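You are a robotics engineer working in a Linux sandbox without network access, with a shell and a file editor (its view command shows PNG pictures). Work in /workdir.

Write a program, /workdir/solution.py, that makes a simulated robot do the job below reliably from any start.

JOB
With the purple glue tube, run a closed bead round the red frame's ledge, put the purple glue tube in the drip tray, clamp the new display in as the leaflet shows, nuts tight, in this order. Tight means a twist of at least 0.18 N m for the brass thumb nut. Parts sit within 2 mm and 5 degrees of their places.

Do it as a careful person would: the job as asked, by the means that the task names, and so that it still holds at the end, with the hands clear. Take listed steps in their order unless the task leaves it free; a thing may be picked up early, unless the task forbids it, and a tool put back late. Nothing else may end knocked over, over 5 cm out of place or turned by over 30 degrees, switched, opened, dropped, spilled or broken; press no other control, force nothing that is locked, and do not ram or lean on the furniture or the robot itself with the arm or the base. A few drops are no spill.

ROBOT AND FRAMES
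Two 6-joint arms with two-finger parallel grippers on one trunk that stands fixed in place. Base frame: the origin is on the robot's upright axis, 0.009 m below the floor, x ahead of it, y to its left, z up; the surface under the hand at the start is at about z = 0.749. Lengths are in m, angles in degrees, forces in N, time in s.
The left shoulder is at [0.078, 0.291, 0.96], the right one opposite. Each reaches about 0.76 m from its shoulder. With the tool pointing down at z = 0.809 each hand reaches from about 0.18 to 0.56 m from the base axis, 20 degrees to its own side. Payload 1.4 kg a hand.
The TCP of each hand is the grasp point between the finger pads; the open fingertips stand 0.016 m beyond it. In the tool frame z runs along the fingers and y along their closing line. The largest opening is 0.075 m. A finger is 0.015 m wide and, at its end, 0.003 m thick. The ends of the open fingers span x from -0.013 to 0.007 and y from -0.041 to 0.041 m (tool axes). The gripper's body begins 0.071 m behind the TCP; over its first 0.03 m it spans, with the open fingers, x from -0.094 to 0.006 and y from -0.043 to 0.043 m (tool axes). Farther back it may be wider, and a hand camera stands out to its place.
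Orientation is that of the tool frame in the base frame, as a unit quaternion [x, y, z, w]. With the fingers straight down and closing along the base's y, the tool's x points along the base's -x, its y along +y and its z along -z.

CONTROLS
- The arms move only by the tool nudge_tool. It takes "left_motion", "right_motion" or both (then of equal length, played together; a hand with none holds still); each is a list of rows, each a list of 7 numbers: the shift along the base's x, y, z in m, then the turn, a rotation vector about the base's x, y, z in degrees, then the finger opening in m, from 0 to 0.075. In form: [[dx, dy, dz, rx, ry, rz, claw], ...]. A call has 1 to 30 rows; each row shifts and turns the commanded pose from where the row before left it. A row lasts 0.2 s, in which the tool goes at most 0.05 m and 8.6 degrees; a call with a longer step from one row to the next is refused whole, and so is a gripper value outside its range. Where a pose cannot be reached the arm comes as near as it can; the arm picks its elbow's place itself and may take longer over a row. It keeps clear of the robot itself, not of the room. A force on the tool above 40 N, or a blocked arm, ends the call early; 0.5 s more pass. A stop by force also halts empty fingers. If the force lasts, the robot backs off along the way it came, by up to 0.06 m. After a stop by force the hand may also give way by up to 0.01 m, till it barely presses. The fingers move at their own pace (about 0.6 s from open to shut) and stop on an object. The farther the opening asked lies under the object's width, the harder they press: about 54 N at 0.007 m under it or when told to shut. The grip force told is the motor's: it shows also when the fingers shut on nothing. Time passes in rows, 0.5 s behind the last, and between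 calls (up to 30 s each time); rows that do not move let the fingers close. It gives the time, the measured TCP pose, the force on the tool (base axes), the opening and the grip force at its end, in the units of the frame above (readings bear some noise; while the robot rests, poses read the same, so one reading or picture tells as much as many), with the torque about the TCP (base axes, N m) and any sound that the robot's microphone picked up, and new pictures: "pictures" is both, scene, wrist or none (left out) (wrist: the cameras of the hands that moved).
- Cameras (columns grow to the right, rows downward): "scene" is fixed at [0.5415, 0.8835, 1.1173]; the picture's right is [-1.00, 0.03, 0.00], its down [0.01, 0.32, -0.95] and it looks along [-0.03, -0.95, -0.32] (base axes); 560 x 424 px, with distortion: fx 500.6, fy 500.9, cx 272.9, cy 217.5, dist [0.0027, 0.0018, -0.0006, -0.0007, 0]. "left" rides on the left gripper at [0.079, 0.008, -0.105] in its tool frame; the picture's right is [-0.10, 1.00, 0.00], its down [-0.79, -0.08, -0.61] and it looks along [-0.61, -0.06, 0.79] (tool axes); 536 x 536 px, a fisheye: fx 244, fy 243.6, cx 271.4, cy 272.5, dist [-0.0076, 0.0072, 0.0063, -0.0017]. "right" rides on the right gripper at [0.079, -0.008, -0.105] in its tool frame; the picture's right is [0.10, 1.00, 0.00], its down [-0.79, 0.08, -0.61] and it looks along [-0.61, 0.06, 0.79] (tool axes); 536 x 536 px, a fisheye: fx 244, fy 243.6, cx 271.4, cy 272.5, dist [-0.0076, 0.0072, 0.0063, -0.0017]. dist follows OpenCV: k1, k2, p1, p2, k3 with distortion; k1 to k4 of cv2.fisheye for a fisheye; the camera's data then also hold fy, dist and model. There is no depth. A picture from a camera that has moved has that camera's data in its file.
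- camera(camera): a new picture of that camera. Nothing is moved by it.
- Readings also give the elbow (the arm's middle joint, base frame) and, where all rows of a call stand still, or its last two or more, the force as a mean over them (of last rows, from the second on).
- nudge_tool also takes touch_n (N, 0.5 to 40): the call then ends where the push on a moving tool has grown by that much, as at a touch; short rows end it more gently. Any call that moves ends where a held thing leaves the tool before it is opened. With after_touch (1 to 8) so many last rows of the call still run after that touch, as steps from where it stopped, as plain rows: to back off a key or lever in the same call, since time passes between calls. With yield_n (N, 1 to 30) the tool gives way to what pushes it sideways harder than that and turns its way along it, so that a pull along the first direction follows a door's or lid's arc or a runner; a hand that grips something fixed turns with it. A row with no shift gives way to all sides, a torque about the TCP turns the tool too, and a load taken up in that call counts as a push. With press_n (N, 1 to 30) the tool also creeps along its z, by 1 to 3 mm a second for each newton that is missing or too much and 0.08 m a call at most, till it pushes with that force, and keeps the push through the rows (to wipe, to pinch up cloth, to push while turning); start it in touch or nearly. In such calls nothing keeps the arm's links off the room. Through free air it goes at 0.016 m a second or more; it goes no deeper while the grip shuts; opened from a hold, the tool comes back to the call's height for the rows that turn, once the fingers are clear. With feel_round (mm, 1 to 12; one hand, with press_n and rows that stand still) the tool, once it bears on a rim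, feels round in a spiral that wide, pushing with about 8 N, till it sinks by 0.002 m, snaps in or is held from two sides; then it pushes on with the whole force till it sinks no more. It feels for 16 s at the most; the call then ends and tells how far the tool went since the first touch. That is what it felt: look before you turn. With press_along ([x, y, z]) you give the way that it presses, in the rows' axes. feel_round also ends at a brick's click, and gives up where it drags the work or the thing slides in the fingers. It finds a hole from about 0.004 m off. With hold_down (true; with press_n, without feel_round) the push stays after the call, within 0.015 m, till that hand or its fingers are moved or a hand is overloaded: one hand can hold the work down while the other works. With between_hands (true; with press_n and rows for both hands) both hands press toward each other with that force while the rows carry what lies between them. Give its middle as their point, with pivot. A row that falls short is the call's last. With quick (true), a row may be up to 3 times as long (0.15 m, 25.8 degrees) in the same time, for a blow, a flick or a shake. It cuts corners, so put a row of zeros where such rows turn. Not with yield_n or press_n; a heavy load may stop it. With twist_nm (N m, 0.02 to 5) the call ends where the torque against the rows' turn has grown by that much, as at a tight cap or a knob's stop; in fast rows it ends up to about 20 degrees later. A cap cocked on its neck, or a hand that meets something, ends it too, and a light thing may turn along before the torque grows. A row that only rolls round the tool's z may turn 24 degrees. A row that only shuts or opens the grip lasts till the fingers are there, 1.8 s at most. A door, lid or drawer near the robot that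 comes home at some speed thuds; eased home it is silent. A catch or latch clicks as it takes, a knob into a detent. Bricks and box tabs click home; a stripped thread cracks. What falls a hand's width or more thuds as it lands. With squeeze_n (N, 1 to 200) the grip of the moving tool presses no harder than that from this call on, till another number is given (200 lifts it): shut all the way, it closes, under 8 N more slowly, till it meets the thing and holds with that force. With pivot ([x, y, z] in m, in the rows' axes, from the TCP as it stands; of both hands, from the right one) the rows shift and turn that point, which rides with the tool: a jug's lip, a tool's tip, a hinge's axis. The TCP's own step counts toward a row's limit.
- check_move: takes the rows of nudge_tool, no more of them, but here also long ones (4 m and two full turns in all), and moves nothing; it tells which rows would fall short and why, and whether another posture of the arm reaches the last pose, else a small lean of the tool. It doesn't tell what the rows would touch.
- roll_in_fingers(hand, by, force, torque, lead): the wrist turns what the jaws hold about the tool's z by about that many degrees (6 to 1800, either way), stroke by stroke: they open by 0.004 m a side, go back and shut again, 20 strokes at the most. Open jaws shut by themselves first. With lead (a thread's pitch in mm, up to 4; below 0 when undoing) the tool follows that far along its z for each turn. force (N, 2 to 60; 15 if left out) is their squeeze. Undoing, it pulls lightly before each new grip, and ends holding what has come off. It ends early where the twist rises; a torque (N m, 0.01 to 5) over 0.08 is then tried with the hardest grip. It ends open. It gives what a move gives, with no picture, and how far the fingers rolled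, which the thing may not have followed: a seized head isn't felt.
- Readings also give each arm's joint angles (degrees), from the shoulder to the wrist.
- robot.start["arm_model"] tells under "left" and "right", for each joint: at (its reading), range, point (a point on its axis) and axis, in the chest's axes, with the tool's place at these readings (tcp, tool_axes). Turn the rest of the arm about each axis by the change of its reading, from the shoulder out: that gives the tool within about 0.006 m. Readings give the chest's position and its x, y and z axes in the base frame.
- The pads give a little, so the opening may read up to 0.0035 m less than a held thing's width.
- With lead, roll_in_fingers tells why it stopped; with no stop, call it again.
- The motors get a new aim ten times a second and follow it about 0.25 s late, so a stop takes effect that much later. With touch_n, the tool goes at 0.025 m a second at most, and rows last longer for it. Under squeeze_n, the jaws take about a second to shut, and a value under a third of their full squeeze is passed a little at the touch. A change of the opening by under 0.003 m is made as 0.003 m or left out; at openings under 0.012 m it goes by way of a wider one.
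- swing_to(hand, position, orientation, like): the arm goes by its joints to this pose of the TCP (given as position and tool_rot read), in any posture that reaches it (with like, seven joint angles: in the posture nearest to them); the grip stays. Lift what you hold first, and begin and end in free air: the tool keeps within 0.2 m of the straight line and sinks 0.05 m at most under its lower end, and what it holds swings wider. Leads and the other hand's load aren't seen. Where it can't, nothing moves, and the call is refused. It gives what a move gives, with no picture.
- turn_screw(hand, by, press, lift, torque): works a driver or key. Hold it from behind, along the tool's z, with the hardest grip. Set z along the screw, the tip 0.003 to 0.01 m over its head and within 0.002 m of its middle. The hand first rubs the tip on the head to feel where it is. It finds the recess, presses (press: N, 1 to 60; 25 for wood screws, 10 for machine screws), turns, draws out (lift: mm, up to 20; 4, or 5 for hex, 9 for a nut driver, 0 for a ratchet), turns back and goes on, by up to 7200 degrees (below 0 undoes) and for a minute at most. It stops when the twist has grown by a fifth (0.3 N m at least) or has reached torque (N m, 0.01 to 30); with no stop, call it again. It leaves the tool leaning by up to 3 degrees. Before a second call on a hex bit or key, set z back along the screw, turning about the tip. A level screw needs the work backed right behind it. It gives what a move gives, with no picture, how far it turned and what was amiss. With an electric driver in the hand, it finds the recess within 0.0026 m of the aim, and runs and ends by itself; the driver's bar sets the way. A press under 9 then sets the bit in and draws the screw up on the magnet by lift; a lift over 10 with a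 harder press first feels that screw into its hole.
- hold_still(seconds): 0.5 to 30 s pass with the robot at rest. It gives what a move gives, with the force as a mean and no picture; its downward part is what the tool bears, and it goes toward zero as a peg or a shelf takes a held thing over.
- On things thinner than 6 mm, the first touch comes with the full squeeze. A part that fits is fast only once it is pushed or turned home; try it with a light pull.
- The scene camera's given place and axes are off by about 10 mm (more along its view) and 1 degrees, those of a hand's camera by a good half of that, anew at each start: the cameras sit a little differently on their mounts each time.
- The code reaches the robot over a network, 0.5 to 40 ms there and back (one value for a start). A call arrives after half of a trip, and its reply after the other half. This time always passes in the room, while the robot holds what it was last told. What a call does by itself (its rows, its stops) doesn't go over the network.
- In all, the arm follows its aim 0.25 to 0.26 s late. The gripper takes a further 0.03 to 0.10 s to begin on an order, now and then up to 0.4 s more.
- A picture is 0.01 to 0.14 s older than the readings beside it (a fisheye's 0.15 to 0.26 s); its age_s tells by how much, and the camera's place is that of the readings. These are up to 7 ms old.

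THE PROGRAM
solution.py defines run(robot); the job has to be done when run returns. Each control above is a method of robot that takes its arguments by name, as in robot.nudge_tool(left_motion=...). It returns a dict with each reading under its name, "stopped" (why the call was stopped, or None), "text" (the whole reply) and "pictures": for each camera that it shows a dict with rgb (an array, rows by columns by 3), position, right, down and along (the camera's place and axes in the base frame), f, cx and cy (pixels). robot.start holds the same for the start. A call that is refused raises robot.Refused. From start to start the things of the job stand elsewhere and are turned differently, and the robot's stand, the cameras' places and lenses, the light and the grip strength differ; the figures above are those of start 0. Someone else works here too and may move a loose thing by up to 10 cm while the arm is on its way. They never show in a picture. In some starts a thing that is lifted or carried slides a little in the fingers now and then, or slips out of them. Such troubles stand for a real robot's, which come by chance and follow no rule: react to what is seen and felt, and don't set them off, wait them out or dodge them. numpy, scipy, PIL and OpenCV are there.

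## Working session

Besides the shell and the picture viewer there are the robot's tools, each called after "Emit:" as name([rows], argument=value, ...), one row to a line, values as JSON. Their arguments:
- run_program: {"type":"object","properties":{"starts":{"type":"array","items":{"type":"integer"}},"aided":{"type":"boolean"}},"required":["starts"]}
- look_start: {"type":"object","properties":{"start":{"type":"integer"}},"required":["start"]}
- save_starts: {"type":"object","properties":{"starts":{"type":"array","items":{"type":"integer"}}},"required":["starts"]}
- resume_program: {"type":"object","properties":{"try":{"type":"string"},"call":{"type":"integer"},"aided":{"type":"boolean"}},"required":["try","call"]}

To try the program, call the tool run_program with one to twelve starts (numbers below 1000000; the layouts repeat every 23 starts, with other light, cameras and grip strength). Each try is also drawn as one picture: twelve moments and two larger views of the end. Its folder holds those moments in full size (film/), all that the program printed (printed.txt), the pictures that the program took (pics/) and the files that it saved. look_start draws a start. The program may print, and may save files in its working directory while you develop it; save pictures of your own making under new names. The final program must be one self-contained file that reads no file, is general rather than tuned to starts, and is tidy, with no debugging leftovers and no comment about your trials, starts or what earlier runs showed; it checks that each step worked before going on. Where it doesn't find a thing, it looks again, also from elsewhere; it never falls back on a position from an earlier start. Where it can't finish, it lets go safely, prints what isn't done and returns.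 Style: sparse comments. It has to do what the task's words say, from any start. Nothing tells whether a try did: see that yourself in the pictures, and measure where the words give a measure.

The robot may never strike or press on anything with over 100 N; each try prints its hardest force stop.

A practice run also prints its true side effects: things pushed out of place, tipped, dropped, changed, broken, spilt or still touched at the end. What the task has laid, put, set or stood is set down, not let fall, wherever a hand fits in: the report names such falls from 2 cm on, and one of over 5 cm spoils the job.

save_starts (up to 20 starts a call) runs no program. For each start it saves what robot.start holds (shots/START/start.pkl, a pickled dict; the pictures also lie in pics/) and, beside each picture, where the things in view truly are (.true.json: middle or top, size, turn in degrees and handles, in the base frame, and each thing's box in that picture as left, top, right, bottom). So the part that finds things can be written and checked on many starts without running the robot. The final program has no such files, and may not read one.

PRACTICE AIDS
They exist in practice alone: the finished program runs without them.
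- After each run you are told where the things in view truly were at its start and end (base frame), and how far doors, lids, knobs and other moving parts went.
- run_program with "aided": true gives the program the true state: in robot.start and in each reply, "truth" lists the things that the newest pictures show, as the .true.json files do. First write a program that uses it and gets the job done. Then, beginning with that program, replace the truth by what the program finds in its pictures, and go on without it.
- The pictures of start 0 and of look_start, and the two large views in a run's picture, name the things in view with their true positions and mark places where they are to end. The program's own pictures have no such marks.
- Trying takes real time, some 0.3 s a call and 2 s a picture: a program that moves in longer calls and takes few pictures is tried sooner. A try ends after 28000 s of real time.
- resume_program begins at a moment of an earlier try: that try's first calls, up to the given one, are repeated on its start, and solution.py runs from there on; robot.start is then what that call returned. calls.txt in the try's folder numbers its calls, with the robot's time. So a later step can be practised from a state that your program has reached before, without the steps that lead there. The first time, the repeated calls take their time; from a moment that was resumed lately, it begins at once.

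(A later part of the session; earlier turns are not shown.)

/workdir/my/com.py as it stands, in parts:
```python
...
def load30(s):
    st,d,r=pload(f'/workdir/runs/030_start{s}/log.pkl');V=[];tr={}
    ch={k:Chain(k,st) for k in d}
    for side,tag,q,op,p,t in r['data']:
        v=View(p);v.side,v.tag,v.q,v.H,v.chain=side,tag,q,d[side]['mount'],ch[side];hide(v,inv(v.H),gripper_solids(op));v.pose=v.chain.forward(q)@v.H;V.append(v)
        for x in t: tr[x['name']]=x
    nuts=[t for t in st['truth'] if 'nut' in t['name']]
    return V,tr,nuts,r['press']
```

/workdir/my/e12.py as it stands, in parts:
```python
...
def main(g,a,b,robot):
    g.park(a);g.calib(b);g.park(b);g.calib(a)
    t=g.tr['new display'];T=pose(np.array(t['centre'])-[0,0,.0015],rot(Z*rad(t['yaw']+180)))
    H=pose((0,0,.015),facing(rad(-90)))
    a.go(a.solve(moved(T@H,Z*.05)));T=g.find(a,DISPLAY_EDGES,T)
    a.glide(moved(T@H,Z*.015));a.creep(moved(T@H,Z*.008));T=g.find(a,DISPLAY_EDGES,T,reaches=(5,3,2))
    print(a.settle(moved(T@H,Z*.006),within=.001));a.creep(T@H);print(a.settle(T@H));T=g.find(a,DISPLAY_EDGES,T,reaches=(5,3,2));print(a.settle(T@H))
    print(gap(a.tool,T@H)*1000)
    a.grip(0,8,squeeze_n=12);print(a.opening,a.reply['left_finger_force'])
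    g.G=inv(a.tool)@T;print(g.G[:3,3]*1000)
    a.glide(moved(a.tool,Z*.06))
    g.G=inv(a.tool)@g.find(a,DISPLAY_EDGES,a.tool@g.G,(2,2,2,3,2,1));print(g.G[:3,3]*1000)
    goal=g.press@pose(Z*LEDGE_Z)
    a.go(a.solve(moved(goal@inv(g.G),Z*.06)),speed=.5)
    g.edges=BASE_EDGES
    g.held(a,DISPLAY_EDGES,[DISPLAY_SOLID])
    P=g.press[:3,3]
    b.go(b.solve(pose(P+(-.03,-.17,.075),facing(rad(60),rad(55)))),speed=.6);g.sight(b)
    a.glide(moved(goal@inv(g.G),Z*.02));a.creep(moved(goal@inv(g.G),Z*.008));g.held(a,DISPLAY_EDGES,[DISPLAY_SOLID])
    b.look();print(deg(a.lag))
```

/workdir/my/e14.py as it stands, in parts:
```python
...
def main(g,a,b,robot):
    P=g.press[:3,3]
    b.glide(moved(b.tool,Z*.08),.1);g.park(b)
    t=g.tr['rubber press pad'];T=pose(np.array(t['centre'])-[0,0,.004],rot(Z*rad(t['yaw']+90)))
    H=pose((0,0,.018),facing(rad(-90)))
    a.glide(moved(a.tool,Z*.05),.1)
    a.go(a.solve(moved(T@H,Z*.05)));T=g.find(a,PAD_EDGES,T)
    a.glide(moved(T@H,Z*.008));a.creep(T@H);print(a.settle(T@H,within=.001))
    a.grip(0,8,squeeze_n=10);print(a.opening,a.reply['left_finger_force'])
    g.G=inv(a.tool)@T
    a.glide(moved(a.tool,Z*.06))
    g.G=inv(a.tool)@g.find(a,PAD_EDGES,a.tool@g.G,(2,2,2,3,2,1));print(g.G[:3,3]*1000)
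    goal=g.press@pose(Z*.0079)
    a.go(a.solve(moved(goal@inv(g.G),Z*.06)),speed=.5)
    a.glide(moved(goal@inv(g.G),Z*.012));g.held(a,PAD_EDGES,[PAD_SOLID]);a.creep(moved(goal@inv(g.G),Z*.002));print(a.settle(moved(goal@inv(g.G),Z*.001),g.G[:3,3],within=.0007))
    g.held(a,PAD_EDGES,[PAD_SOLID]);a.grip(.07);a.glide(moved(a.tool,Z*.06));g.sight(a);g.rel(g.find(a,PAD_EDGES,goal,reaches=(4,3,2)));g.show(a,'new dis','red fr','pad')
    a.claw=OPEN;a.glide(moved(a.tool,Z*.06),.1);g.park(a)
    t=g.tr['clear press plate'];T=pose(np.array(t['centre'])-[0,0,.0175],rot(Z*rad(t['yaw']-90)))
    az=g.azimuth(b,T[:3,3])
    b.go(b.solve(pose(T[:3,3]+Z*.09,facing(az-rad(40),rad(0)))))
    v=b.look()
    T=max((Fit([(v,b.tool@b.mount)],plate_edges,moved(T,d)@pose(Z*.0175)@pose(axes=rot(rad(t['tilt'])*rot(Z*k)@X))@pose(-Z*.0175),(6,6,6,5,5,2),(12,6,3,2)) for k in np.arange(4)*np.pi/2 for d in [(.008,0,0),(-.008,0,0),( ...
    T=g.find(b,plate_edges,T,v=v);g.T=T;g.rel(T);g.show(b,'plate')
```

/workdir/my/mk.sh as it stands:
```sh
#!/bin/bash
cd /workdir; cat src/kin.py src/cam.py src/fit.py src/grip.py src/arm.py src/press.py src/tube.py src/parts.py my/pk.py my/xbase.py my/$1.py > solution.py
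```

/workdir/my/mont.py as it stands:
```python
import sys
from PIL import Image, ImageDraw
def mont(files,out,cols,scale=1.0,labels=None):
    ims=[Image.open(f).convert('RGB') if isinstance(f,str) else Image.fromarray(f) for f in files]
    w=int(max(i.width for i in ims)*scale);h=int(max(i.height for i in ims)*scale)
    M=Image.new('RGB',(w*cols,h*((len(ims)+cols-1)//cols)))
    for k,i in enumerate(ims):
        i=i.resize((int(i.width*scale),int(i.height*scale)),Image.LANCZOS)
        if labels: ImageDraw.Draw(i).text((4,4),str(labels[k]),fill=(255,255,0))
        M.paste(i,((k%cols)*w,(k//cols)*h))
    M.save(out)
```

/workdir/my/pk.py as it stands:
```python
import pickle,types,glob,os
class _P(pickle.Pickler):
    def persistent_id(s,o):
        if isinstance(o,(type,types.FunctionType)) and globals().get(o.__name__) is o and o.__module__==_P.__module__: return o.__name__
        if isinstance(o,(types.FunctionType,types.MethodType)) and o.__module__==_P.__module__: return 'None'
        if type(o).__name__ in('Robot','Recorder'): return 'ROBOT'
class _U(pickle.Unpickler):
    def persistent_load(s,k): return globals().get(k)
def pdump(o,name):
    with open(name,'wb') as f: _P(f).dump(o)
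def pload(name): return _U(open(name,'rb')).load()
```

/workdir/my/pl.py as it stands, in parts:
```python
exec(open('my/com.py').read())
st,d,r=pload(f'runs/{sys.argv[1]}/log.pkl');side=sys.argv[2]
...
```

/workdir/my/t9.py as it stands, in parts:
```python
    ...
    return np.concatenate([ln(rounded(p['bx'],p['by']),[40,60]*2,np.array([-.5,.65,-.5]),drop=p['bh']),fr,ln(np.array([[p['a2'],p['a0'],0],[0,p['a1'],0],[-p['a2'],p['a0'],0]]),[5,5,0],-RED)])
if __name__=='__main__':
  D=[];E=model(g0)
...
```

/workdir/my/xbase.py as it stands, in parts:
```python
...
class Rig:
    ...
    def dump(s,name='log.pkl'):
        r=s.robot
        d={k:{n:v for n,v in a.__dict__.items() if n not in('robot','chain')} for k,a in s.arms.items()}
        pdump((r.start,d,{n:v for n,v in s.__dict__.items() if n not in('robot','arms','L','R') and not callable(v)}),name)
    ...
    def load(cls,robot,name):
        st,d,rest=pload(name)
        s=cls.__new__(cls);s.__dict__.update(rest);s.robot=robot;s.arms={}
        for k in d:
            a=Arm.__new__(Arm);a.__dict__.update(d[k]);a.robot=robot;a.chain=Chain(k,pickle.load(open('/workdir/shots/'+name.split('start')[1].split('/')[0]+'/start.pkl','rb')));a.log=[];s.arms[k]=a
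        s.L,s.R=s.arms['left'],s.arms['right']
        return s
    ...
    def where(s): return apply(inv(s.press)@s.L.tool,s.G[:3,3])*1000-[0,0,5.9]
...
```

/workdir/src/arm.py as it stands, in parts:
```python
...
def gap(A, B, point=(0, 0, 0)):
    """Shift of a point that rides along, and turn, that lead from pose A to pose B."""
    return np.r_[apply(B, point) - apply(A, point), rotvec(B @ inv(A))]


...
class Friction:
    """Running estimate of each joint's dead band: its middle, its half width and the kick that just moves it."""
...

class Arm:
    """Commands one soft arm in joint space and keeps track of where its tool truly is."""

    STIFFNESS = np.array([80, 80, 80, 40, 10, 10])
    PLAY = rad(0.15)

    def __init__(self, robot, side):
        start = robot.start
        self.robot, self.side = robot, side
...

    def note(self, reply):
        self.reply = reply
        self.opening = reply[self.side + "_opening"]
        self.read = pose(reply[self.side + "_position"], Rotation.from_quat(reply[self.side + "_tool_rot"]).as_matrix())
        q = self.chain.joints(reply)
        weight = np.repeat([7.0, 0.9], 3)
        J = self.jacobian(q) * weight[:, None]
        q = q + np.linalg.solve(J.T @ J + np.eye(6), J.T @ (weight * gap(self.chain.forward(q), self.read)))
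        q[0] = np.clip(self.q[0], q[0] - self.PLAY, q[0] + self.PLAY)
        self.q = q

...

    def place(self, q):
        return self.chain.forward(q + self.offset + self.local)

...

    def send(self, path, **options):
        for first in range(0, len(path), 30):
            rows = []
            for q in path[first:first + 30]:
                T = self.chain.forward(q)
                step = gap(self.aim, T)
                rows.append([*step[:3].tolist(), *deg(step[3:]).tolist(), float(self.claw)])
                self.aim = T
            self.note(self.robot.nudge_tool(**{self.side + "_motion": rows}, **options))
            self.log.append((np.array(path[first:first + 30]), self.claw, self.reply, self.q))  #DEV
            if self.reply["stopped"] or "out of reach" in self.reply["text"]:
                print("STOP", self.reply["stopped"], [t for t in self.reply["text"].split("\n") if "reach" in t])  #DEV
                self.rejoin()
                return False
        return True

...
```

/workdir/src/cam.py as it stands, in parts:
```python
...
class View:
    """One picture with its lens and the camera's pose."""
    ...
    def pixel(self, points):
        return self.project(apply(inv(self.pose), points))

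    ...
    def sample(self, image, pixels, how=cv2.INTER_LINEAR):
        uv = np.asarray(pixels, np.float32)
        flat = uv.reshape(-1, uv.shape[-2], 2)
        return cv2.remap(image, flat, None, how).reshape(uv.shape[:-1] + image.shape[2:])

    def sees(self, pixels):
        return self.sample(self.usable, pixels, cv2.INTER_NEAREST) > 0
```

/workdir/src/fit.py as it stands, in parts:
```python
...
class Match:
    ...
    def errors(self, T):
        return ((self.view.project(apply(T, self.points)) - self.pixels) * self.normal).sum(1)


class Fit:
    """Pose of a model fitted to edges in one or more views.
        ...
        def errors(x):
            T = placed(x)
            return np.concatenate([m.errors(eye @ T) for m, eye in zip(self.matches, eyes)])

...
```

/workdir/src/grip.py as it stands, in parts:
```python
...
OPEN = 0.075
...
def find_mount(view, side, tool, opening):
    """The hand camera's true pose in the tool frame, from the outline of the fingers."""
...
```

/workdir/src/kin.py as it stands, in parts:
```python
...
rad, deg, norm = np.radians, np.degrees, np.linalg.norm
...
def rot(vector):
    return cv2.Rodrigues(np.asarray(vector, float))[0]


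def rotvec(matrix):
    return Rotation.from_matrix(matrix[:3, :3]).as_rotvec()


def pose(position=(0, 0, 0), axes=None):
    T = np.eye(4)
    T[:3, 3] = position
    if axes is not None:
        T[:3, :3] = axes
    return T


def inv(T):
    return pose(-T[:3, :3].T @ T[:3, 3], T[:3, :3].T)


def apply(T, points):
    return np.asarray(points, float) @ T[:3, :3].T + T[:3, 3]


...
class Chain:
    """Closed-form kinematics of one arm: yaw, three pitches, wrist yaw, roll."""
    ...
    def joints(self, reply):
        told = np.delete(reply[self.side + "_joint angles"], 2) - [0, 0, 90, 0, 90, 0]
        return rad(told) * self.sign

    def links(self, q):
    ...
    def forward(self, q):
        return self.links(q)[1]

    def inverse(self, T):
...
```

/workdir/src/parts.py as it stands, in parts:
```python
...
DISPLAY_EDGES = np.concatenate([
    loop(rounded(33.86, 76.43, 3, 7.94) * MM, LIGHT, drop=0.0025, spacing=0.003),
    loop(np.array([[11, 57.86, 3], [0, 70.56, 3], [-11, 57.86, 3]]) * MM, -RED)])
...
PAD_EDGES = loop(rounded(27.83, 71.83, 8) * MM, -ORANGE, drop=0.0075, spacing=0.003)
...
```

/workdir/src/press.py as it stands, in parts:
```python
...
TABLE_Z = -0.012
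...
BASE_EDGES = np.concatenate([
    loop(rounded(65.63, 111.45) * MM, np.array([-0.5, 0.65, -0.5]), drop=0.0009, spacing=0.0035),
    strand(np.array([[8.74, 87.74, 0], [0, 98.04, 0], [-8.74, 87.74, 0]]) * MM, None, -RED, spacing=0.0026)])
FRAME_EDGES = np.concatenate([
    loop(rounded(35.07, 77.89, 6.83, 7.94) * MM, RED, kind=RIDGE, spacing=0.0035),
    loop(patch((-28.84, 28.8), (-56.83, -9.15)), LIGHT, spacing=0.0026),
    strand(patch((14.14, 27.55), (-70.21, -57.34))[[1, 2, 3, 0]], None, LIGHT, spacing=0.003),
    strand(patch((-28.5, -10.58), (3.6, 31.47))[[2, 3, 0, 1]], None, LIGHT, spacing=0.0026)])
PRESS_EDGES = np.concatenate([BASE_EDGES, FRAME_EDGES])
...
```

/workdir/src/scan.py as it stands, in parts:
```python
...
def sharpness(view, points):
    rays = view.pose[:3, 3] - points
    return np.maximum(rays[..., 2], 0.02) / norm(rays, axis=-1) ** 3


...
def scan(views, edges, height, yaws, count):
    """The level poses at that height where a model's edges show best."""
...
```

```bash
cd /workdir; cat > my/t41.py <<'E'
from com import *
D={}
for s in range(12):
    V,tr,nuts,press=load30(s);M=[]
    for v in V:
        S=scan([v],PRESS_EDGES,.752,rad(np.arange(160,200,5)),2)+[press]
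        f=max([Fit([v],PRESS_EDGES,T,(30,30,40,8,8,8),(14,8,4,2,2)) for T in S],key=lambda f:f.count)
        if f.support>.8 and f.count>150: M.append((v.side,v.tag,v.q,v.chain.foot,v.H,inv(v.pose)@f.pose,f.cover))
    D[s]=(M,press)
    print(s,[sum(m[0]==k and m[1]==t for m in M) for k in('left','right') for t in('survey','close')],np.sqrt(np.diag(M[0][-1]))*np.repeat([1000,57],3))
pickle.dump(D,open('/tmp/cal30.pkl','wb'))
E
cat > my/t42.py <<'E'
from com import *
D=pickle.load(open('/tmp/cal30.pkl','rb'))
def chain(foot):
    c=Chain.__new__(Chain);c.foot=foot;return c
def levers(c,q):
    (s,e,w,k),T=c.links(q);u=np.array([np.cos(q[0]),np.sin(q[0]),0]);h=apply(T,[-.044,0,-.1]);R=rot(Z*q[0])@rot(Y*q[1:4].sum())
    return np.array([0,((e+w+h)/3-s)@u,((w+h)/2-e)@u,(h-w)@u,np.cross(h-k,-Z)@R[:,2],0])
def solve(M,press,sag,ms=0,ks=0,ts=0):
    def res(x,raw=False):
        P=press@pose(x[:3],rot(Z*x[3]));r=[]
        for side,tag,q,foot,H,O,C in M:
            i=side=='right';c=chain(foot)
            T=c.forward(q+x[4+6*i:10+6*i]+levers(c,q)*sag*(1+x[22]*ks))@pose(axes=rot(x[16+3*i:19+3*i]*ms))@H
            T=pose(foot,rot(np.r_[x[23+2*i:25+2*i],0]*ts))@pose(-foot)@T
            E=inv(P)@T@O;e=np.r_[E[:3,3],rotvec(E)]
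            eye=inv(O)[:3,3];J=np.eye(6);J[:3,3:]=np.cross(np.eye(3),-eye).T
            C=4*C+J@np.diag(np.repeat([.0007,rad(.12)],3)**2)@J.T
            r.append(np.linalg.solve(J,e) if raw else np.linalg.solve(np.linalg.cholesky(C),e))
        return np.array(r) if raw else np.r_[np.ravel(r),x[4:16]/rad(3),x[16:]]
    f=least_squares(res,np.zeros(27),x_scale=np.r_[np.ones(16)*.01,np.ones(11)],max_nfev=5)
    return f,res
if __name__=='__main__':
  for name,kw in [('plain',dict(sag=0)),('mount',dict(sag=0,ms=rad(.5))),('tilt',dict(sag=0,ts=rad(.5))),('sag',dict(sag=np.array([0,.05,.05,.05,.05,0]),ms=rad(.5),ks=2))]:
    out=[];R=[]
    for s,(M,press) in D.items():
        f,res=solve(M,press,**kw);out.append(np.r_[2*f.cost/len(M)/6,f.x[:3]*1000,deg(f.x[3]),f.x[22],deg(f.x[4:10])]);R.append(res(f.x,True)[[m[1]=='close' for m in M]])
    out=np.array(out);print(name,out.mean(0),out.std(0),np.concatenate(R).std(0)*np.repeat([1000,57],3),sep='\n  ')
E
cd my; python3 t41.py; python3 t42.py
```

```text
0 [5, 4, 2, 4] [1.08 0.73 1.02 0.24 0.24 0.23]
1 [4, 4, 5, 5] [1.05 1.22 1.29 0.22 0.28 0.2 ]
2 [4, 5, 1, 4] [1.03 1.61 1.47 0.24 0.35 0.2 ]
3 [5, 3, 4, 3] [1.14 0.98 1.1  0.24 0.25 0.22]
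4 [2, 0, 2, 0] [0.59 0.64 0.95 0.22 0.28 0.15]
5 [6, 6, 4, 2] [1.   0.77 1.11 0.27 0.24 0.24]
6 [3, 4, 0, 1] [0.55 0.93 1.06 0.23 0.34 0.15]
7 [5, 5, 5, 5] [1.72 1.95 1.52 0.27 0.29 0.28]
8 [1, 4, 3, 5] [0.58 0.15 0.59 0.25 0.18 0.23]
9 [4, 6, 3, 6] [0.99 1.59 1.4  0.23 0.32 0.19]
10 [1, 2, 2, 2] [0.7  0.68 0.89 0.22 0.24 0.18]
11 [4, 6, 5, 4] [0.59 0.59 0.87 0.23 0.25 0.16]
plain
  [4755.99    2.      1.71    1.64    1.66    0.     -0.33   -0.     -0.12    0.34    0.13    1.14]
  [9810.87    6.77    8.53    5.09    2.08    0.      2.29    0.68    0.52    1.69    1.41    1.72]
  [46.44 62.9   8.85  2.35  1.54 33.65]
mount
  [4649.57    1.89    2.07    1.39    1.54    0.     -0.27    0.02   -0.12    0.38    0.33    0.96]
  [9585.94    6.53    8.22    4.8     1.9     0.      2.08    0.66    0.51    1.66    1.38    1.5 ]
  [45.05 64.06  8.52  2.52  1.41 33.35]
tilt
  [4743.79    2.78    1.83    3.96    1.67    0.     -0.33    0.34   -0.09    0.34    0.03    1.04]
  [9786.93    6.53    8.32    4.99    2.03    0.      2.25    0.81    0.49    1.66    1.35    1.71]
  [46.35 64.39 10.13  2.6   1.5  33.66]
sag
  [4616.81    2.83    1.81    8.17    1.5    -0.66   -0.31   -0.81    0.1     0.36    0.34    0.9 ]
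  [9538.4    10.52    8.56   12.9     1.86    0.88    2.01    0.6     0.42    1.53    1.35    1.46]
  [46.61 70.17 13.13  3.66  2.42 33.35]
```

```bash
cd /workdir/my; sed -i 's/np.arange(160,200,5)),2)+\[press\]/np.arange(-20,21,5)),2)/; s/(30,30,40,8,8,8),(14,8,4,2,2)/(20,20,30,6,6,5),(12,6,3,2)/' t41.py; python3 t41.py | cut -c1-20 | tr '\n' ' '; python3 t42.py
```

```text
0 [5, 3, 4, 5] [1.06 1 [4, 6, 4, 5] [1.05 2 [4, 5, 4, 4] [1.   3 [5, 3, 3, 4] [1.1  4 [4, 6, 3, 3] [0.6  5 [5, 6, 3, 5] [1.02 6 [4, 6, 4, 3] [0.56 7 [4, 5, 5, 5] [1.5  8 [5, 4, 3, 5] [0.87 9 [4, 5, 4, 6] [0.98 10 [4, 4, 4, 5] [0.7 11 [3, 6, 4, 5] [0.5 plain
  [ 1.69 -1.02  3.6  -1.72  0.59  0.    0.46  0.3   0.22  0.74  0.48 -0.54]
  [0.75 8.54 7.25 2.72 1.29 0.   1.32 0.3  0.47 2.23 1.24 2.43]
  [1.87 1.08 1.25 0.25 0.24 0.18]
mount
  [ 1.51 -0.88  3.76 -1.95  0.62  0.    0.39  0.35  0.2   0.75  0.72 -0.4 ]
  [0.58 8.72 7.22 2.09 1.28 0.   1.34 0.25 0.36 2.3  1.22 1.94]
  [1.78 1.1  1.24 0.25 0.29 0.19]
tilt
  [ 1.15 -0.47  3.16  0.95  0.58 -0.    0.42  0.6   0.14  0.85  0.33 -0.66]
  [0.85 8.41 7.35 2.73 1.3  0.   1.32 0.4  0.5  2.23 1.23 2.38]
  [1.61 1.12 1.05 0.19 0.23 0.17]
sag
  [ 1.27 -3.04  3.82  0.1   0.65 -0.09  0.3  -1.    0.15  0.61  0.69 -0.5 ]
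  [0.54 8.91 7.23 1.53 1.29 0.1  1.35 0.4  0.44 2.18 1.22 1.89]
  [1.78 1.   1.27 0.25 0.29 0.17]
```

```bash
cd /workdir/my; cat > t43.py <<'E'
from t42 import *
names=['o0','o1','o2','o3','o4','o5','bx','by','bz','brx','bry','px','py','pz','pyaw','mx','my','mz','tx','ty','tz','s1','s2','s3','s4','UP','FO','WR','g0','g1','g2','g3','g4','g5']
sig=np.r_[rad([3]*6),[.01]*3,rad([1,1]),[.0003]*3,rad(.3),rad([.5]*3),[.003]*3,[.1]*4,[.003]*3,[.01]*6]
def lin(M,press):
    def res(x,raw=False):
        x=x*sig;P=press@pose(x[11:14],rot(Z*x[14]));r=[]
        for side,tag,q,foot,H,O,C in M:
            c=chain(foot);c.UPPER+=x[25];c.FORE+=x[26];c.WRIST+=x[27]
            T=c.forward(q*(1+x[28:34])+x[:6]+levers(c,q)*np.r_[0,x[21:25],0])@pose(x[18:21],rot(x[15:18]))@H
            T=pose(foot+x[6:9],rot(np.r_[x[9:11],0]))@pose(-foot)@T
            E=inv(P)@T@O;e=np.r_[E[:3,3],rotvec(E)]
            eye=inv(O)[:3,3];J=np.eye(6);J[:3,3:]=np.cross(np.eye(3),-eye).T
            C=2*C+J@np.diag(np.repeat([.0005,rad(.08)],3)**2)@J.T
            r.append(np.linalg.solve(np.linalg.cholesky(C),e))
        return np.ravel(r)
    f=least_squares(lambda x:np.r_[res(x),x],np.zeros(len(sig)),max_nfev=6)
    n=len(M)*6;return f.jac[:n],f.fun[:n]-f.jac[:n]@f.x,f.x*sig
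L=[lin([m for m in M if m[0]==k],press) for s,(M,press) in D.items() for k in('left','right')]
def ev(w,mu=0):
    t=0
    for J,r,_ in L:
        S=np.eye(len(r))+(J*w**2)@J.T;t+=r@np.linalg.solve(S,r)+np.linalg.slogdet(S)[1]
    return t
# EM on prior means / variances
mu=np.zeros(len(sig));w=np.ones(len(sig))
for it in range(600):
    Xs=[];Cs=[]
    for J,r,_ in L:
        C=np.linalg.inv(J.T@J+np.diag(1/w**2));Xs.append(mu-C@J.T@(r+J@mu));Cs.append(np.diag(C))
    Xs=np.array(Xs);mu=Xs.mean(0);w=np.sqrt(Xs.var(0)+np.mean(Cs,0));w[11:15]=1;mu[11:15]=0
print('chi',np.mean([np.mean((r+J@x)**2) for (J,r,_),x in zip(L,Xs)]))
u=np.where(np.isin(sig,[.01,.0003,.003]),1000,57.3)
print(' '.join(f'{n}:{m:.2f}±{s:.2f}' for n,m,s in zip(names,mu*sig*u,w*sig*u)))
print((Xs*sig*u)[:10,:11])
E
python3 t43.py
```

```text
chi 0.7658528852679289
o0:-0.23±0.38 o1:0.53±0.22 o2:-1.07±0.24 o3:0.30±2.95 o4:0.21±1.22 o5:-0.30±2.46 bx:0.54±12.52 by:1.07±2.69 bz:-4.06±0.17 brx:-0.14±0.14 bry:-0.97±0.21 px:0.00±0.30 py:0.00±0.30 pz:0.00±0.30 pyaw:0.00±0.30 mx:0.02±0.11 my:0.11±0.01 mz:-0.01±0.03 tx:0.35±0.03 ty:-0.08±0.03 tz:1.31±0.05 s1:-1.58±0.14 s2:5.06±0.27 s3:2.74±0.11 s4:3.76±0.18 UP:-0.24±2.15 FO:0.28±0.72 WR:-1.58±0.06 g0:0.44±0.12 g1:7.95±1.63 g2:-2.08±0.46 g3:-3.73±0.10 g4:-4.54±0.15 g5:-1.88±0.06
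[[ -0.42   0.78  -0.94   1.98   0.63   0.4    9.53   0.6   -4.07  -0.04  -1.08]
 [ -0.27   0.35  -1.14  -3.33   0.89  -2.28 -15.51   0.69  -4.04  -0.2   -0.96]
 [ -0.02   0.72  -0.74   1.85  -1.07   0.75   9.93   3.62  -4.07  -0.06  -1.26]
 [  0.02   0.4   -1.44  -0.78  -1.11   2.88  -7.27   1.41  -4.04  -0.06  -0.83]
 [ -0.45   0.62  -1.1    0.53   0.47   0.86   3.87   0.14  -4.08  -0.11  -1.08]
 [  0.03   0.33  -1.2   -3.88  -0.72   1.89 -19.    -0.51  -4.04   0.02  -0.72]
 [ -0.52   0.59  -0.94   2.33   1.77   0.79   8.91  -2.03  -4.07  -0.07  -0.79]
 [ -0.04   0.56  -0.95   1.89   0.51   0.93   8.75  -0.26  -4.06  -0.23  -1.14]
 [  0.08   0.58  -0.96   3.53  -1.7    1.17  14.97   4.45  -4.08  -0.13  -0.8 ]
 [ -0.21   0.67  -0.94  -5.81   0.27  -0.86 -26.04   0.37  -4.03  -0.32  -1.2 ]]
```

```bash
cd /workdir/my; python3 - <<'E'
s=open('t43.py').read()
s=s[:s.index('# EM')]+'''
u=np.where(np.isin(sig,[.01,.0003,.003]),1000,57.3);u[28:]=100
def em(free,fixed):
    mu=np.zeros(len(sig));w=np.ones(len(sig));F=np.isin(names,free+names[11:15]);Mn=np.isin(names,fixed);w[~F]=1e-4
    for it in range(150):
        A=np.eye(Mn.sum())*1e-2;b=0
        for J,r,_ in L:
            Si=np.linalg.inv(np.eye(len(r))+(J*w**2)@J.T);A=A+J[:,Mn].T@Si@J[:,Mn];b=b-J[:,Mn].T@Si@r
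        if Mn.any(): mu[Mn]=np.linalg.solve(A,b)
        Xs=[];Cs=[]
        for J,r,_ in L:
            C=np.linalg.inv(J.T@J+np.diag(1/w**2));Xs.append(-C@J.T@(r+J@mu));Cs.append(np.diag(C))
        Xs=np.array(Xs);w=np.sqrt((Xs**2).mean(0)+np.mean(Cs,0));w[11:15]=1;w[~F]=1e-4
    t=0
    for J,r,_ in L:
        S=np.eye(len(r))+(J*w**2)@J.T;r=r+J@mu;t+=r@np.linalg.solve(S,r)+np.linalg.slogdet(S)[1]
    print('nll %.0f chi %.2f'%(t,np.mean([np.mean((r+J@(x+mu))**2) for (J,r,_),x in zip(L,Xs)])),' '.join(f'{n}:{m:.2f}'+(f'±{s:.2f}' if n in free else '') for n,m,s in zip(names,mu*sig*u,w*sig*u) if n in free+fixed))
B=names[:9];S=['s1','s2','s3','s4']
em(B,[]);em(B,S);em(B,S+['bz']);em(B,S+['bz','tz','tx','my']);em(B,S+['bz','bry']);em(B,S+['bz','o1','o2']);em(B+['brx','bry'],S+['bz']);em(B+['UP','FO'],S+['bz']);em(B+['mx','my','mz'],S+['bz']);em(B+['g1','g2','g3','g5','g0'],S+['bz'])
'''
open('t44.py','w').write(s)
E
python3 t44.py
```

```text
nll 4531 chi 2.54 o0:0.00±0.42 o1:0.00±0.76 o2:0.00±0.56 o3:0.00±3.37 o4:0.00±1.26 o5:0.00±2.47 bx:0.00±12.66 by:0.00±3.08 bz:0.00±5.42
nll 3883 chi 2.04 o0:0.00±0.45 o1:0.00±0.79 o2:0.00±0.46 o3:0.00±3.20 o4:0.00±1.26 o5:0.00±2.47 bx:0.00±12.65 by:0.00±2.54 bz:0.00±3.66 s1:1.66 s2:1.65 s3:4.72 s4:7.44
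nll 3883 chi 2.04 o0:0.00±0.45 o1:0.00±0.79 o2:0.00±0.46 o3:0.00±3.20 o4:0.00±1.26 o5:0.00±2.47 bx:0.00±12.65 by:0.00±2.54 bz:-0.00±3.66 s1:1.66 s2:1.65 s3:4.72 s4:7.44
nll 3803 chi 1.99 o0:0.00±0.45 o1:0.00±0.51 o2:0.00±0.46 o3:0.00±3.20 o4:0.00±1.26 o5:0.00±2.46 bx:0.00±12.62 by:0.00±2.54 bz:0.99±3.74 my:-0.09 tx:0.80 tz:-0.42 s1:1.29 s2:1.58 s3:4.15 s4:4.79
nll 2641 chi 1.11 o0:0.00±0.40 o1:0.00±0.19 o2:0.00±0.39 o3:0.00±3.11 o4:0.00±1.21 o5:0.00±2.47 bx:0.00±12.23 by:0.00±2.63 bz:-3.44±2.68 bry:-0.96 s1:0.92 s2:1.72 s3:5.31 s4:9.49
nll 3844 chi 2.06 o0:0.00±0.45 o1:-0.90±0.32 o2:0.24±0.41 o3:0.00±3.14 o4:0.00±1.26 o5:0.00±2.46 bx:0.00±12.64 by:0.00±2.54 bz:-0.53±3.03 s1:1.99 s2:1.24 s3:4.85 s4:7.67
nll 2630 chi 0.95 o0:0.00±0.41 o1:0.00±0.32 o2:0.00±0.43 o3:0.00±3.15 o4:0.00±1.23 o5:0.00±2.47 bx:0.00±12.34 by:0.00±2.71 bz:-3.34±2.92 brx:0.00±0.17 bry:0.00±0.99 s1:0.83 s2:1.67 s3:5.21 s4:9.32
nll 3793 chi 1.89 o0:0.00±0.45 o1:0.00±0.81 o2:0.00±0.39 o3:0.00±3.10 o4:0.00±1.26 o5:0.00±2.48 bx:0.00±12.74 by:0.00±2.57 bz:1.92±3.15 s1:1.85 s2:1.97 s3:3.67 s4:7.36 UP:0.00±2.82 FO:0.00±1.25
nll 3817 chi 1.92 o0:0.00±0.46 o1:0.00±0.76 o2:0.00±0.46 o3:0.00±3.20 o4:0.00±1.30 o5:0.00±2.44 bx:0.00±12.59 by:0.00±2.47 bz:0.05±3.72 mx:0.00±0.17 my:0.00±0.01 mz:0.00±0.59 s1:1.62 s2:1.56 s3:4.76 s4:7.40
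nll 3849 chi 1.93 o0:0.00±0.45 o1:0.00±0.96 o2:0.00±0.29 o3:0.00±3.08 o4:0.00±1.26 o5:0.00±2.47 bx:0.00±12.60 by:0.00±2.55 bz:-0.75±3.05 s1:2.25 s2:1.27 s3:4.03 s4:7.49 g0:0.00±0.05 g1:0.00±0.28 g2:0.00±0.26 g3:0.00±0.19 g5:0.00±0.13
```

```bash
cd /workdir/my; cat > t45.py <<'E'
from com import *
from t42 import D
R={k:[] for k in('base','frame','pad','disp')}
for s,(M,press) in D.items():
    V,tr,nuts,_=load30(s);W=[]
    for side,tag,q,foot,H,O,C in M:
        v=[v for v in V if v.side==side and (v.q==q).all()][0];v.pose=press@inv(O);W.append(v)
    for k,E,T in [('base',BASE_EDGES,press),('frame',FRAME_EDGES,press),('pad',PAD_EDGES,pose(np.array(tr['rubber press pad']['centre'])-Z*.004,rot(Z*rad(tr['rubber press pad']['yaw']+90)))),('disp',DISPLAY_EDGES,pose(np.array(tr['new display']['centre'])-Z*.0015,rot(Z*rad(tr['new display']['yaw']+180))))]:
        f=Fit(W,E,T,(5,5,5,3,3,3),(8,4,2));R[k].append(np.r_[gap(T,f.pose)*np.repeat([1000,57.3],3),f.support])
for k in R: print(k,np.median(R[k],0),np.std(R[k],0))
E
python3 t45.py
```

```text
base [-0.08  0.01 -0.   -0.01 -0.08 -0.02  0.97] [0.01 0.02 0.03 0.03 0.03 0.01 0.01]
frame [ 0.07 -0.01 -0.03  0.01  0.24  0.03  0.99] [0.01 0.01 0.02 0.05 0.13 0.03 0.  ]
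pad [ 0.85  0.24  0.7  -0.47  2.61 -0.32  0.9 ] [1.45 0.33 0.65 0.55 0.93 0.43 0.03]
disp [ 1.08 -1.15 -0.19  0.03  1.42  0.11  0.85] [1.35 1.36 0.52 0.73 0.62 0.41 0.05]
```

```bash
cd /workdir/my; cat > t45.py <<'E'
from com import *
from t42 import D
R=[]
for s,(M,press) in D.items():
    V,tr,nuts,_=load30(s);W=[]
    for side,tag,q,foot,H,O,C in M:
        v=[v for v in V if v.side==side and (v.q==q).all()][0];v.pose=press@inv(O);W.append(v)
    for t in nuts:
        if t['tilt']: continue
        T=pose(np.array(t['centre'])-Z*.007)
        f=Fit(W,nut_edges,T,(9,9,9,.1,.1,.1),(6,4,2))
        if f.support>.5: R.append(np.r_[(T-press)[:2,3],gap(T,f.pose)[:3]*1000,f.support])
R=np.array(R);A=np.c_[R[:,:2],np.ones(len(R))];c=np.linalg.lstsq(A,R[:,2:5],rcond=None)[0];print(len(R),c,(R[:,2:5]-A@c).std(0))
print(R[np.argsort(R[:,0])][::3]*[1000,1000,1,1,1,1])
print(tr['red frame'])
E
python3 t45.py; grep -a "chest" ../runs/030_start0/printed.txt | head -2; python3 -c "
from com import *
st,d,r=pload('/workdir/runs/029_start21/log.pkl')
for l in d['right']['log'][::25]:
    if not isinstance(l[0],str): print(l[2]['chest position'],l[2]['chest axes'])
print(st.keys())
"
```

```text
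43 [[-1.39 -0.13  2.65]
 [ 2.25  1.2  -0.27]
 [ 0.22 -0.05 -0.02]] [1.   0.83 0.54]
[[-181.   -213.     -0.49    0.66   -0.13    0.76]
 [-158.   -188.      2.38   -1.22   -0.31    0.71]
 [-144.     71.      0.45   -0.08   -0.1     0.78]
 [-142.   -272.     -0.93    0.49    0.35    0.7 ]
 [-123.    -70.      0.77   -0.72   -0.18    0.79]
 [-114.     52.      1.32    0.49   -0.08    0.8 ]
 [-101.   -152.     -0.96    0.39   -0.09    0.74]
 [ -92.    -46.     -0.18    0.83   -0.1     0.8 ]
 [ -85.    -82.      0.54   -0.46   -0.87    0.81]
 [ -75.    -94.      0.67   -0.76    0.08    0.79]
 [ -43.   -247.     -0.34   -0.06   -0.3     0.61]
 [   4.   -246.     -1.61   -0.02    0.26    0.72]
 [  40.   -390.     -0.58   -0.84    0.39    0.58]
 [  93.    -31.      0.26   -1.04   -0.37    0.73]
 [ 211.   -174.      1.01    1.91    0.66    0.55]]
{'name': 'red frame', 'centre': [0.435, 0.145, 0.762], 'size': [0.071, 0.156, 0.008], 'yaw': -177.0, 'tilt': 180, 'foot_top_z': [0.758, 0.766]}
[0.0, -0.0001, 0.9599] [[1.0, 0.0, 0.0], [0.0, 1.0, 0.0], [0.0, 0.0, 1.0]]
[0.0, -0.0001, 0.9599] [[1.0, 0.0, 0.0], [0.0, 1.0, 0.0], [0.0, 0.0, 1.0]]
[0.0, -0.0001, 0.9599] [[1.0, 0.0, 0.0], [0.0, 1.0, 0.0], [0.0, 0.0, 1.0]]
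[0.0, -0.0001, 0.9599] [[1.0, 0.0, 0.0], [0.0, 1.0, 0.0], [0.0, 0.0, 1.0]]
dict_keys(['stopped', 'text', 'clock', 'left_position', 'left_tool_rot', 'left_contact_force', 'left_moment', 'left_opening', 'left_finger_force', 'left_joint angles', 'left_elbow', 'right_position', 'right_tool_rot', 'right_contact_force', 'right_moment', 'right_opening', 'right_finger_force', 'right_joint angles', 'right_elbow', 'chest position', 'chest axes', 'taken', 'truth', 'pictures', 'arm_model'])
```

```bash
cd /workdir/my; python3 - <<'E'
s=open('t44.py').read()
s=s[:s.index('em(B,[])')]+'''
B+=['brx','bry']
em(B,['bry']);em(B,S+['bry']);em(B,S+['bry','bz']);em(B,S+['bry','bz','o1','o2']);em(B+['UP'],S+['bry','bz','o1','o2']);em(B,S+['bry','bz','o1','o2','tx','tz','my']);em(B,S+['bry','bz','o1','o2','g1','g2','g3'])
'''
open('t44.py','w').write(s)
E
python3 t44.py
```

```text
nll 3158 chi 1.33 o0:0.00±0.40 o1:0.00±0.88 o2:0.00±0.54 o3:0.00±3.32 o4:0.00±1.25 o5:0.00±2.47 bx:0.00±12.54 by:0.00±2.86 bz:0.00±4.36 brx:0.00±0.29 bry:-0.89±0.28
nll 2585 chi 0.94 o0:0.00±0.41 o1:0.00±0.27 o2:0.00±0.49 o3:0.00±3.21 o4:0.00±1.23 o5:0.00±2.47 bx:0.00±12.34 by:0.00±2.70 bz:0.00±4.64 brx:0.00±0.19 bry:-0.94±0.23 s1:0.84 s2:1.79 s3:5.12 s4:9.42
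nll 2568 chi 0.96 o0:0.00±0.41 o1:0.00±0.24 o2:0.00±0.42 o3:0.00±3.13 o4:0.00±1.23 o5:0.00±2.47 bx:0.00±12.30 by:0.00±2.71 bz:-3.43±2.88 brx:0.00±0.19 bry:-0.95±0.23 s1:0.85 s2:1.67 s3:5.24 s4:9.40
nll 2560 chi 0.96 o0:0.00±0.41 o1:0.26±0.22 o2:-0.48±0.41 o3:0.00±3.14 o4:0.00±1.23 o5:0.00±2.47 bx:0.00±12.29 by:0.00±2.72 bz:-3.26±2.90 brx:0.00±0.19 bry:-0.98±0.22 s1:0.52 s2:2.86 s3:5.09 s4:9.27
nll 2515 chi 0.93 o0:0.00±0.41 o1:0.28±0.20 o2:-0.43±0.26 o3:0.00±2.94 o4:0.00±1.23 o5:0.00±2.48 bx:0.00±12.55 by:0.00±2.75 bz:-2.72±0.40 brx:0.00±0.20 bry:-0.98±0.20 s1:0.54 s2:2.81 s3:5.02 s4:9.37 UP:0.00±2.14
nll 2520 chi 0.92 o0:0.00±0.41 o1:0.25±0.23 o2:-0.64±0.41 o3:0.00±3.14 o4:0.00±1.23 o5:0.00±2.47 bx:0.00±12.32 by:0.00±2.76 bz:-2.24±2.85 brx:0.00±0.19 bry:-1.02±0.22 my:0.07 tx:0.26 tz:1.27 s1:0.47 s2:3.79 s3:6.39 s4:10.12
nll 2546 chi 0.94 o0:0.00±0.41 o1:0.92±0.25 o2:-1.21±0.43 o3:0.00±3.18 o4:0.00±1.23 o5:0.00±2.47 bx:0.00±12.31 by:0.00±2.74 bz:-4.07±3.00 brx:0.00±0.18 bry:-1.00±0.22 s1:-3.27 s2:5.38 s3:3.02 s4:9.36 g1:1.46 g2:-0.18 g3:-0.38
```

```bash
cd /workdir
python3 - <<'E'
s=open('src/arm.py').read()
a=s.index('class Arm:');b=s.index('    def note(')
s=s[:a]+'''def sag(q):
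    lift, fore, hand = np.cumsum(q[1:4])
    fore, level = math.cos(fore - 0.24), math.cos(hand)
    return rad([0, 0.22 * math.sin(lift) + 0.14 * fore + 0.04 * level, 0.43 * fore + 0.12 * level,
                0.73 * level, -0.62 * math.sin(q[4]) * math.sin(hand), 0])


class Arm:
    """Commands one soft arm in joint space and keeps track of where its tool truly is."""

    PLAY = rad(0.15)
    # Joint offsets, shift and tilt of the foot, length of the upper arm.
    USUAL = np.r_[np.zeros(10), rad(-0.95), 0]
    DOUBT = np.r_[rad([2, 0.3, 0.4, 3.5, 1.5, 3]), 0.025, 0.025, 0.02, rad([0.3, 0.3]), 0.002]

    def __init__(self, robot, side):
        start = robot.start
        self.robot, self.side = robot, side
        self.chain, self.true = Chain(side, start), Chain(side, start)
        self.adjust(self.USUAL)
        self.local = np.zeros(6)
        self.q = self.chain.joints(start)
        self.log = []  #DEV
        self.note(start)
        self.aim = self.read
        self.claw = OPEN
        self.load = None
        self.friction = Friction()
        self.sightings = []
        self.mount = find_mount(View(start["pictures"][side]), side, self.read, self.opening)

'''+s[b:]
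a=s.index('    def place(');b=s.index('    def send(')
s=s[:a]+'''    def adjust(self, errors):
        self.errors = errors
        self.true.UPPER = Chain.UPPER + errors[11]
        self.base = pose(self.chain.foot + errors[6:9], rot([*errors[9:11], 0])) @ pose(-self.chain.foot)

    def place(self, q):
        return self.base @ self.true.forward(q + self.errors[:6] + self.local + sag(q))

    @property
    def tool(self):
        return self.place(self.q)

    def solve(self, T, margin=0.0):
        q = self.true.inverse(inv(self.base) @ T)
        if q is None:
            return None
        q = q - self.errors[:6] - self.local
        q = q - sag(q)
        return q if (q > Chain.LOW + margin).all() and (q < Chain.HIGH - margin).all() else None

    def misfit(self, sighting, mark, change=0):
        q, seen, whiten = sighting
        return whiten @ gap(np.eye(4), inv(mark) @ self.place(q + change) @ self.mount @ seen)

    def calibrate(self, mark):
        """Fit the arm's errors to all sightings of a landmark."""
        def residuals(x):
            self.adjust(self.USUAL + x * self.DOUBT)
            return np.concatenate([x, *(self.misfit(sighting, mark) for sighting in self.sightings)])

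        self.local = np.zeros(6)
        residuals(least_squares(residuals, (self.errors - self.USUAL) / self.DOUBT, loss="soft_l1", f_scale=3).x)

    def pin(self, sighting, mark):
        """Take up what is left of the arm's error in this posture."""
        def residuals(change):
            return np.r_[self.misfit(sighting, mark, change), (self.local + change) / rad(0.25)]

        self.local = self.local + least_squares(residuals, np.zeros(6), x_scale=0.01).x

'''+s[b:]
s=s.replace('''def sag(q):''','''def sighting(view, fit, shift=0.0, turn=0.0):
    """A landmark's pose in the camera's frame, with the matrix that whitens its errors."""
    seen = inv(view.pose) @ fit.pose
    lever = np.eye(6)
    lever[:3, 3:] = np.cross(np.eye(3), inv(seen)[:3, 3])
    cover = 2 * fit.cover + lever * np.repeat([shift, turn], 3) ** 2 @ lever.T
    return view.q, seen, np.linalg.inv(np.linalg.cholesky(cover))


def sag(q):''')
open('src/arm.py','w').write(s)
s=open('my/com.py').read()
s+='''
class Fake: pass
def cal30(s):
    """calibrated views of run 030 in the true frame"""
    import os
    st,d,r=pload(f'/workdir/runs/030_start{s}/log.pkl');V,tr,nuts,press=load30(s);fn=f'/tmp/arms30_{s}.pkl'
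    if os.path.exists(fn): A=pload(fn)
    else:
        rb=Fake();rb.start=st;A={k:Arm(rb,k) for k in d}
        for v in V:
            f=max([Fit([v],PRESS_EDGES,T,(20,20,30,6,6,5),(12,6,3,2)) for T in scan([v],PRESS_EDGES,.752,rad(np.arange(-20,21,5)),2)],key=lambda f:f.count)
            if f.support>.8 and f.count>150: A[v.side].sightings.append(sighting(v,f,.0005,rad(.08)))
        for a in A.values(): a.calibrate(press);a.robot=None;a.reply=None;print(np.mean([a.misfit(x,press)**2 for x in a.sightings]).round(2),end=' ')
        pdump(A,fn)
    for v in V: v.pose=A[v.side].place(v.q)@v.H
    return V,tr,nuts,press,A
def mosaic(V,c,w,h,res,z,R=np.eye(3),p=2):
    yy,xx=np.meshgrid(-np.arange(-w/2,w/2+res/2,res),-np.arange(-h/2,h/2+res/2,res));P=np.stack([xx,yy,xx*0],-1)@R.T+[c[0],c[1],z];t=0;W=1e-9
    for v in V:
        uv=v.pixel(P);k=(v.sees(uv)*sharpness(v,P)**p)[...,None];t=t+v.sample(v.rgb,uv,cv2.INTER_CUBIC)*k;W=W+k
    return (t/W).clip(0,255).astype(np.uint8)
def show(im,name='m0'): cv2.imwrite(f'/workdir/my/{name}.png',np.ascontiguousarray(np.asarray(im).clip(0,255).astype(np.uint8)[...,::-1]))
'''
open('my/com.py','w').write(s)
E
cat > my/t46.py <<'E'
from com import *
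for s in range(12): cal30(s)
R=[]
for s in (0,4,7):
    V,tr,nuts,press,A=cal30(s);z=press[2,3]+TABLE_Z
    t=tr['drip top'];c=t.get('centre',t.get('top'));print(t,tr.get('drip tray'),tr.get('glue stand'))
    u=tr['purple glue tube']['centre']
    R.append(np.hstack([mosaic(V,c,.26,.13,.0005,z+.018,rot(Z*rad(t['yaw']+90))),mosaic(V,u,.13,.13,.0005,z+.005),mosaic(V,u,.13,.13,.0005,z+.062)]))
show(np.vstack(R))
E
cd my; python3 t46.py
```

```text
0.59 0.52 0.72 0.48 0.73 0.61 0.68 0.77 0.68 0.7 0.78 0.68 0.63 0.99 0.88 0.62 1.86 1.03 0.59 0.59 5.6 0.54 0.57 0.43 Traceback (most recent call last):
  File "/workdir/my/t46.py", line 6, in <module>
    t=tr['drip top'];c=t.get('centre',t.get('top'));print(t,tr.get('drip tray'),tr.get('glue stand'))
      ~~^^^^^^^^^^^^
KeyError: 'drip top'
```

View /workdir/my/m0.png

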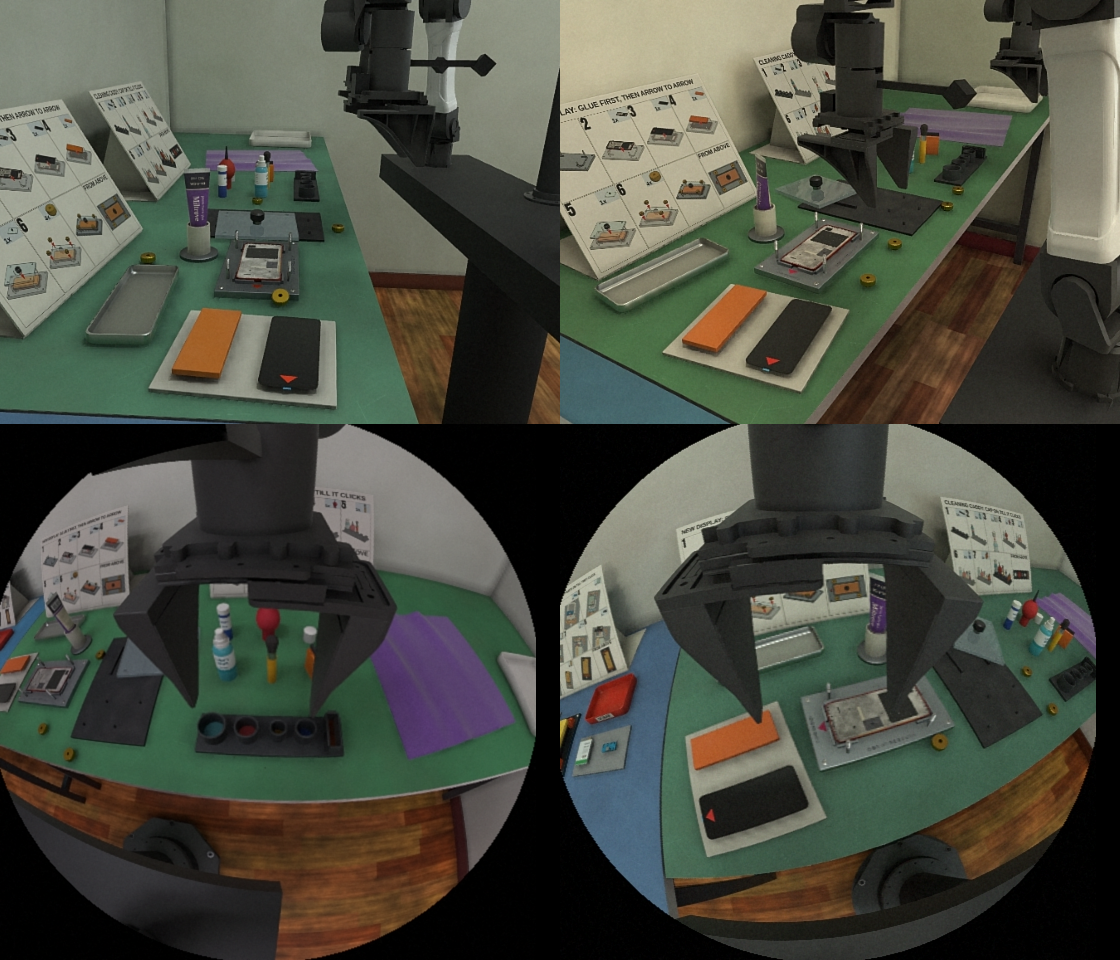

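```bash
cd /workdir/my; sed -i "s/V=\[\];tr={}\$/V=[];tr={t['name']:t for t in st['truth']}/" com.py; cat >> t46.py <<'E'
for s in (10,8):
    V,tr,nuts,press,A=cal30(s);a=A['left'];print(np.array([a.misfit(x,press) for x in a.sightings]).T.round(1),a.errors/Arm.DOUBT)
E
python3 t46.py
```

```text
Traceback (most recent call last):
  File "/workdir/my/t46.py", line 6, in <module>
    t=tr['drip top'];c=t.get('centre',t.get('top'));print(t,tr.get('drip tray'),tr.get('glue stand'))
      ~~^^^^^^^^^^^^
KeyError: 'drip top'
```

```bash
cd /workdir/my; sed -i "s/'drip top'/'drip'/" t46.py; python3 t46.py
```

```text
{'name': 'drip', 'top': [0.692, 0.205, 0.753], 'size': [0.214, 0.079], 'yaw': -94.0} {'name': 'drip tray', 'centre': [0.692, 0.205, 0.758], 'size': [0.22, 0.085, 0.018], 'yaw': -94.0, 'tilt': 0, 'foot_top_z': [0.749, 0.767]} {'name': 'glue stand', 'centre': [0.619, 0.012, 0.78], 'size': [0.07, 0.07, 0.062], 'yaw': -77.0, 'tilt': 0, 'foot_top_z': [0.749, 0.811]}
{'name': 'drip', 'top': [0.555, 0.297, 0.738], 'size': [0.214, 0.079], 'yaw': -101.0} {'name': 'drip tray', 'centre': [0.555, 0.297, 0.743], 'size': [0.22, 0.085, 0.018], 'yaw': -101.0, 'tilt': 0, 'foot_top_z': [0.734, 0.752]} {'name': 'glue stand', 'centre': [0.542, 0.017, 0.765], 'size': [0.07, 0.07, 0.062], 'yaw': -91.0, 'tilt': 0, 'foot_top_z': [0.734, 0.797]}
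{'name': 'drip', 'top': [0.688, 0.172, 0.753], 'size': [0.214, 0.079], 'yaw': -93.0} {'name': 'drip tray', 'centre': [0.688, 0.172, 0.758], 'size': [0.22, 0.085, 0.018], 'yaw': -93.0, 'tilt': 0, 'foot_top_z': [0.749, 0.767]} {'name': 'glue stand', 'centre': [0.639, -0.089, 0.78], 'size': [0.07, 0.07, 0.062], 'yaw': -122.0, 'tilt': 0, 'foot_top_z': [0.749, 0.811]}
[[ 0.3 14.3 -2.7 -0.3 -1.1 -0.6 -0.8  1.4]
 [-1.1  3.7  0.5  0.6 -1.1 -2.6  0.6  0.2]
 [ 0.4  1.5 -0.6  1.3 -2.1  0.2 -0.   0.1]
 [ 0.7 -1.1 -0.8  0.5  0.1  0.7  0.7 -0.2]
 [ 0.4  1.1  0.2 -2.2 -0.4  0.  -0.2  1.3]
 [-0.5  1.6 -0.  -0.3  0.1 -2.2  0.5  0.7]] [-0.61 -0.68 -1.48  1.76 -0.27 -1.49  1.    0.45 -0.48 -1.65 -2.43 -0.57]
[[ 0.1 -1.7 -1.8  0.2 -1.7  1.1  0.2  2.4 -2.3]
 [ 0.9  2.1  0.  -0.6 -0.5 -0.3 -2.3 -0.4  1.4]
 [ 0.1  5.4  2.  -0.1 -0.3 -0.7 -1.2 -0.6 -0.7]
 [ 1.3 -1.2 -1.1 -0.4  0.6 -0.5  0.8  0.9  0.1]
 [-0.4 -2.5 -1.9 -0.3 -0.3  0.6  1.4  1.3  0.9]
 [ 0.2  1.   0.1  0.3  1.   0.7 -2.2 -0.2 -0.4]] [-0.01  1.39  0.09 -1.51  0.63 -2.31 -0.83  0.09 -0.12  0.34 -3.77  1.51]
```

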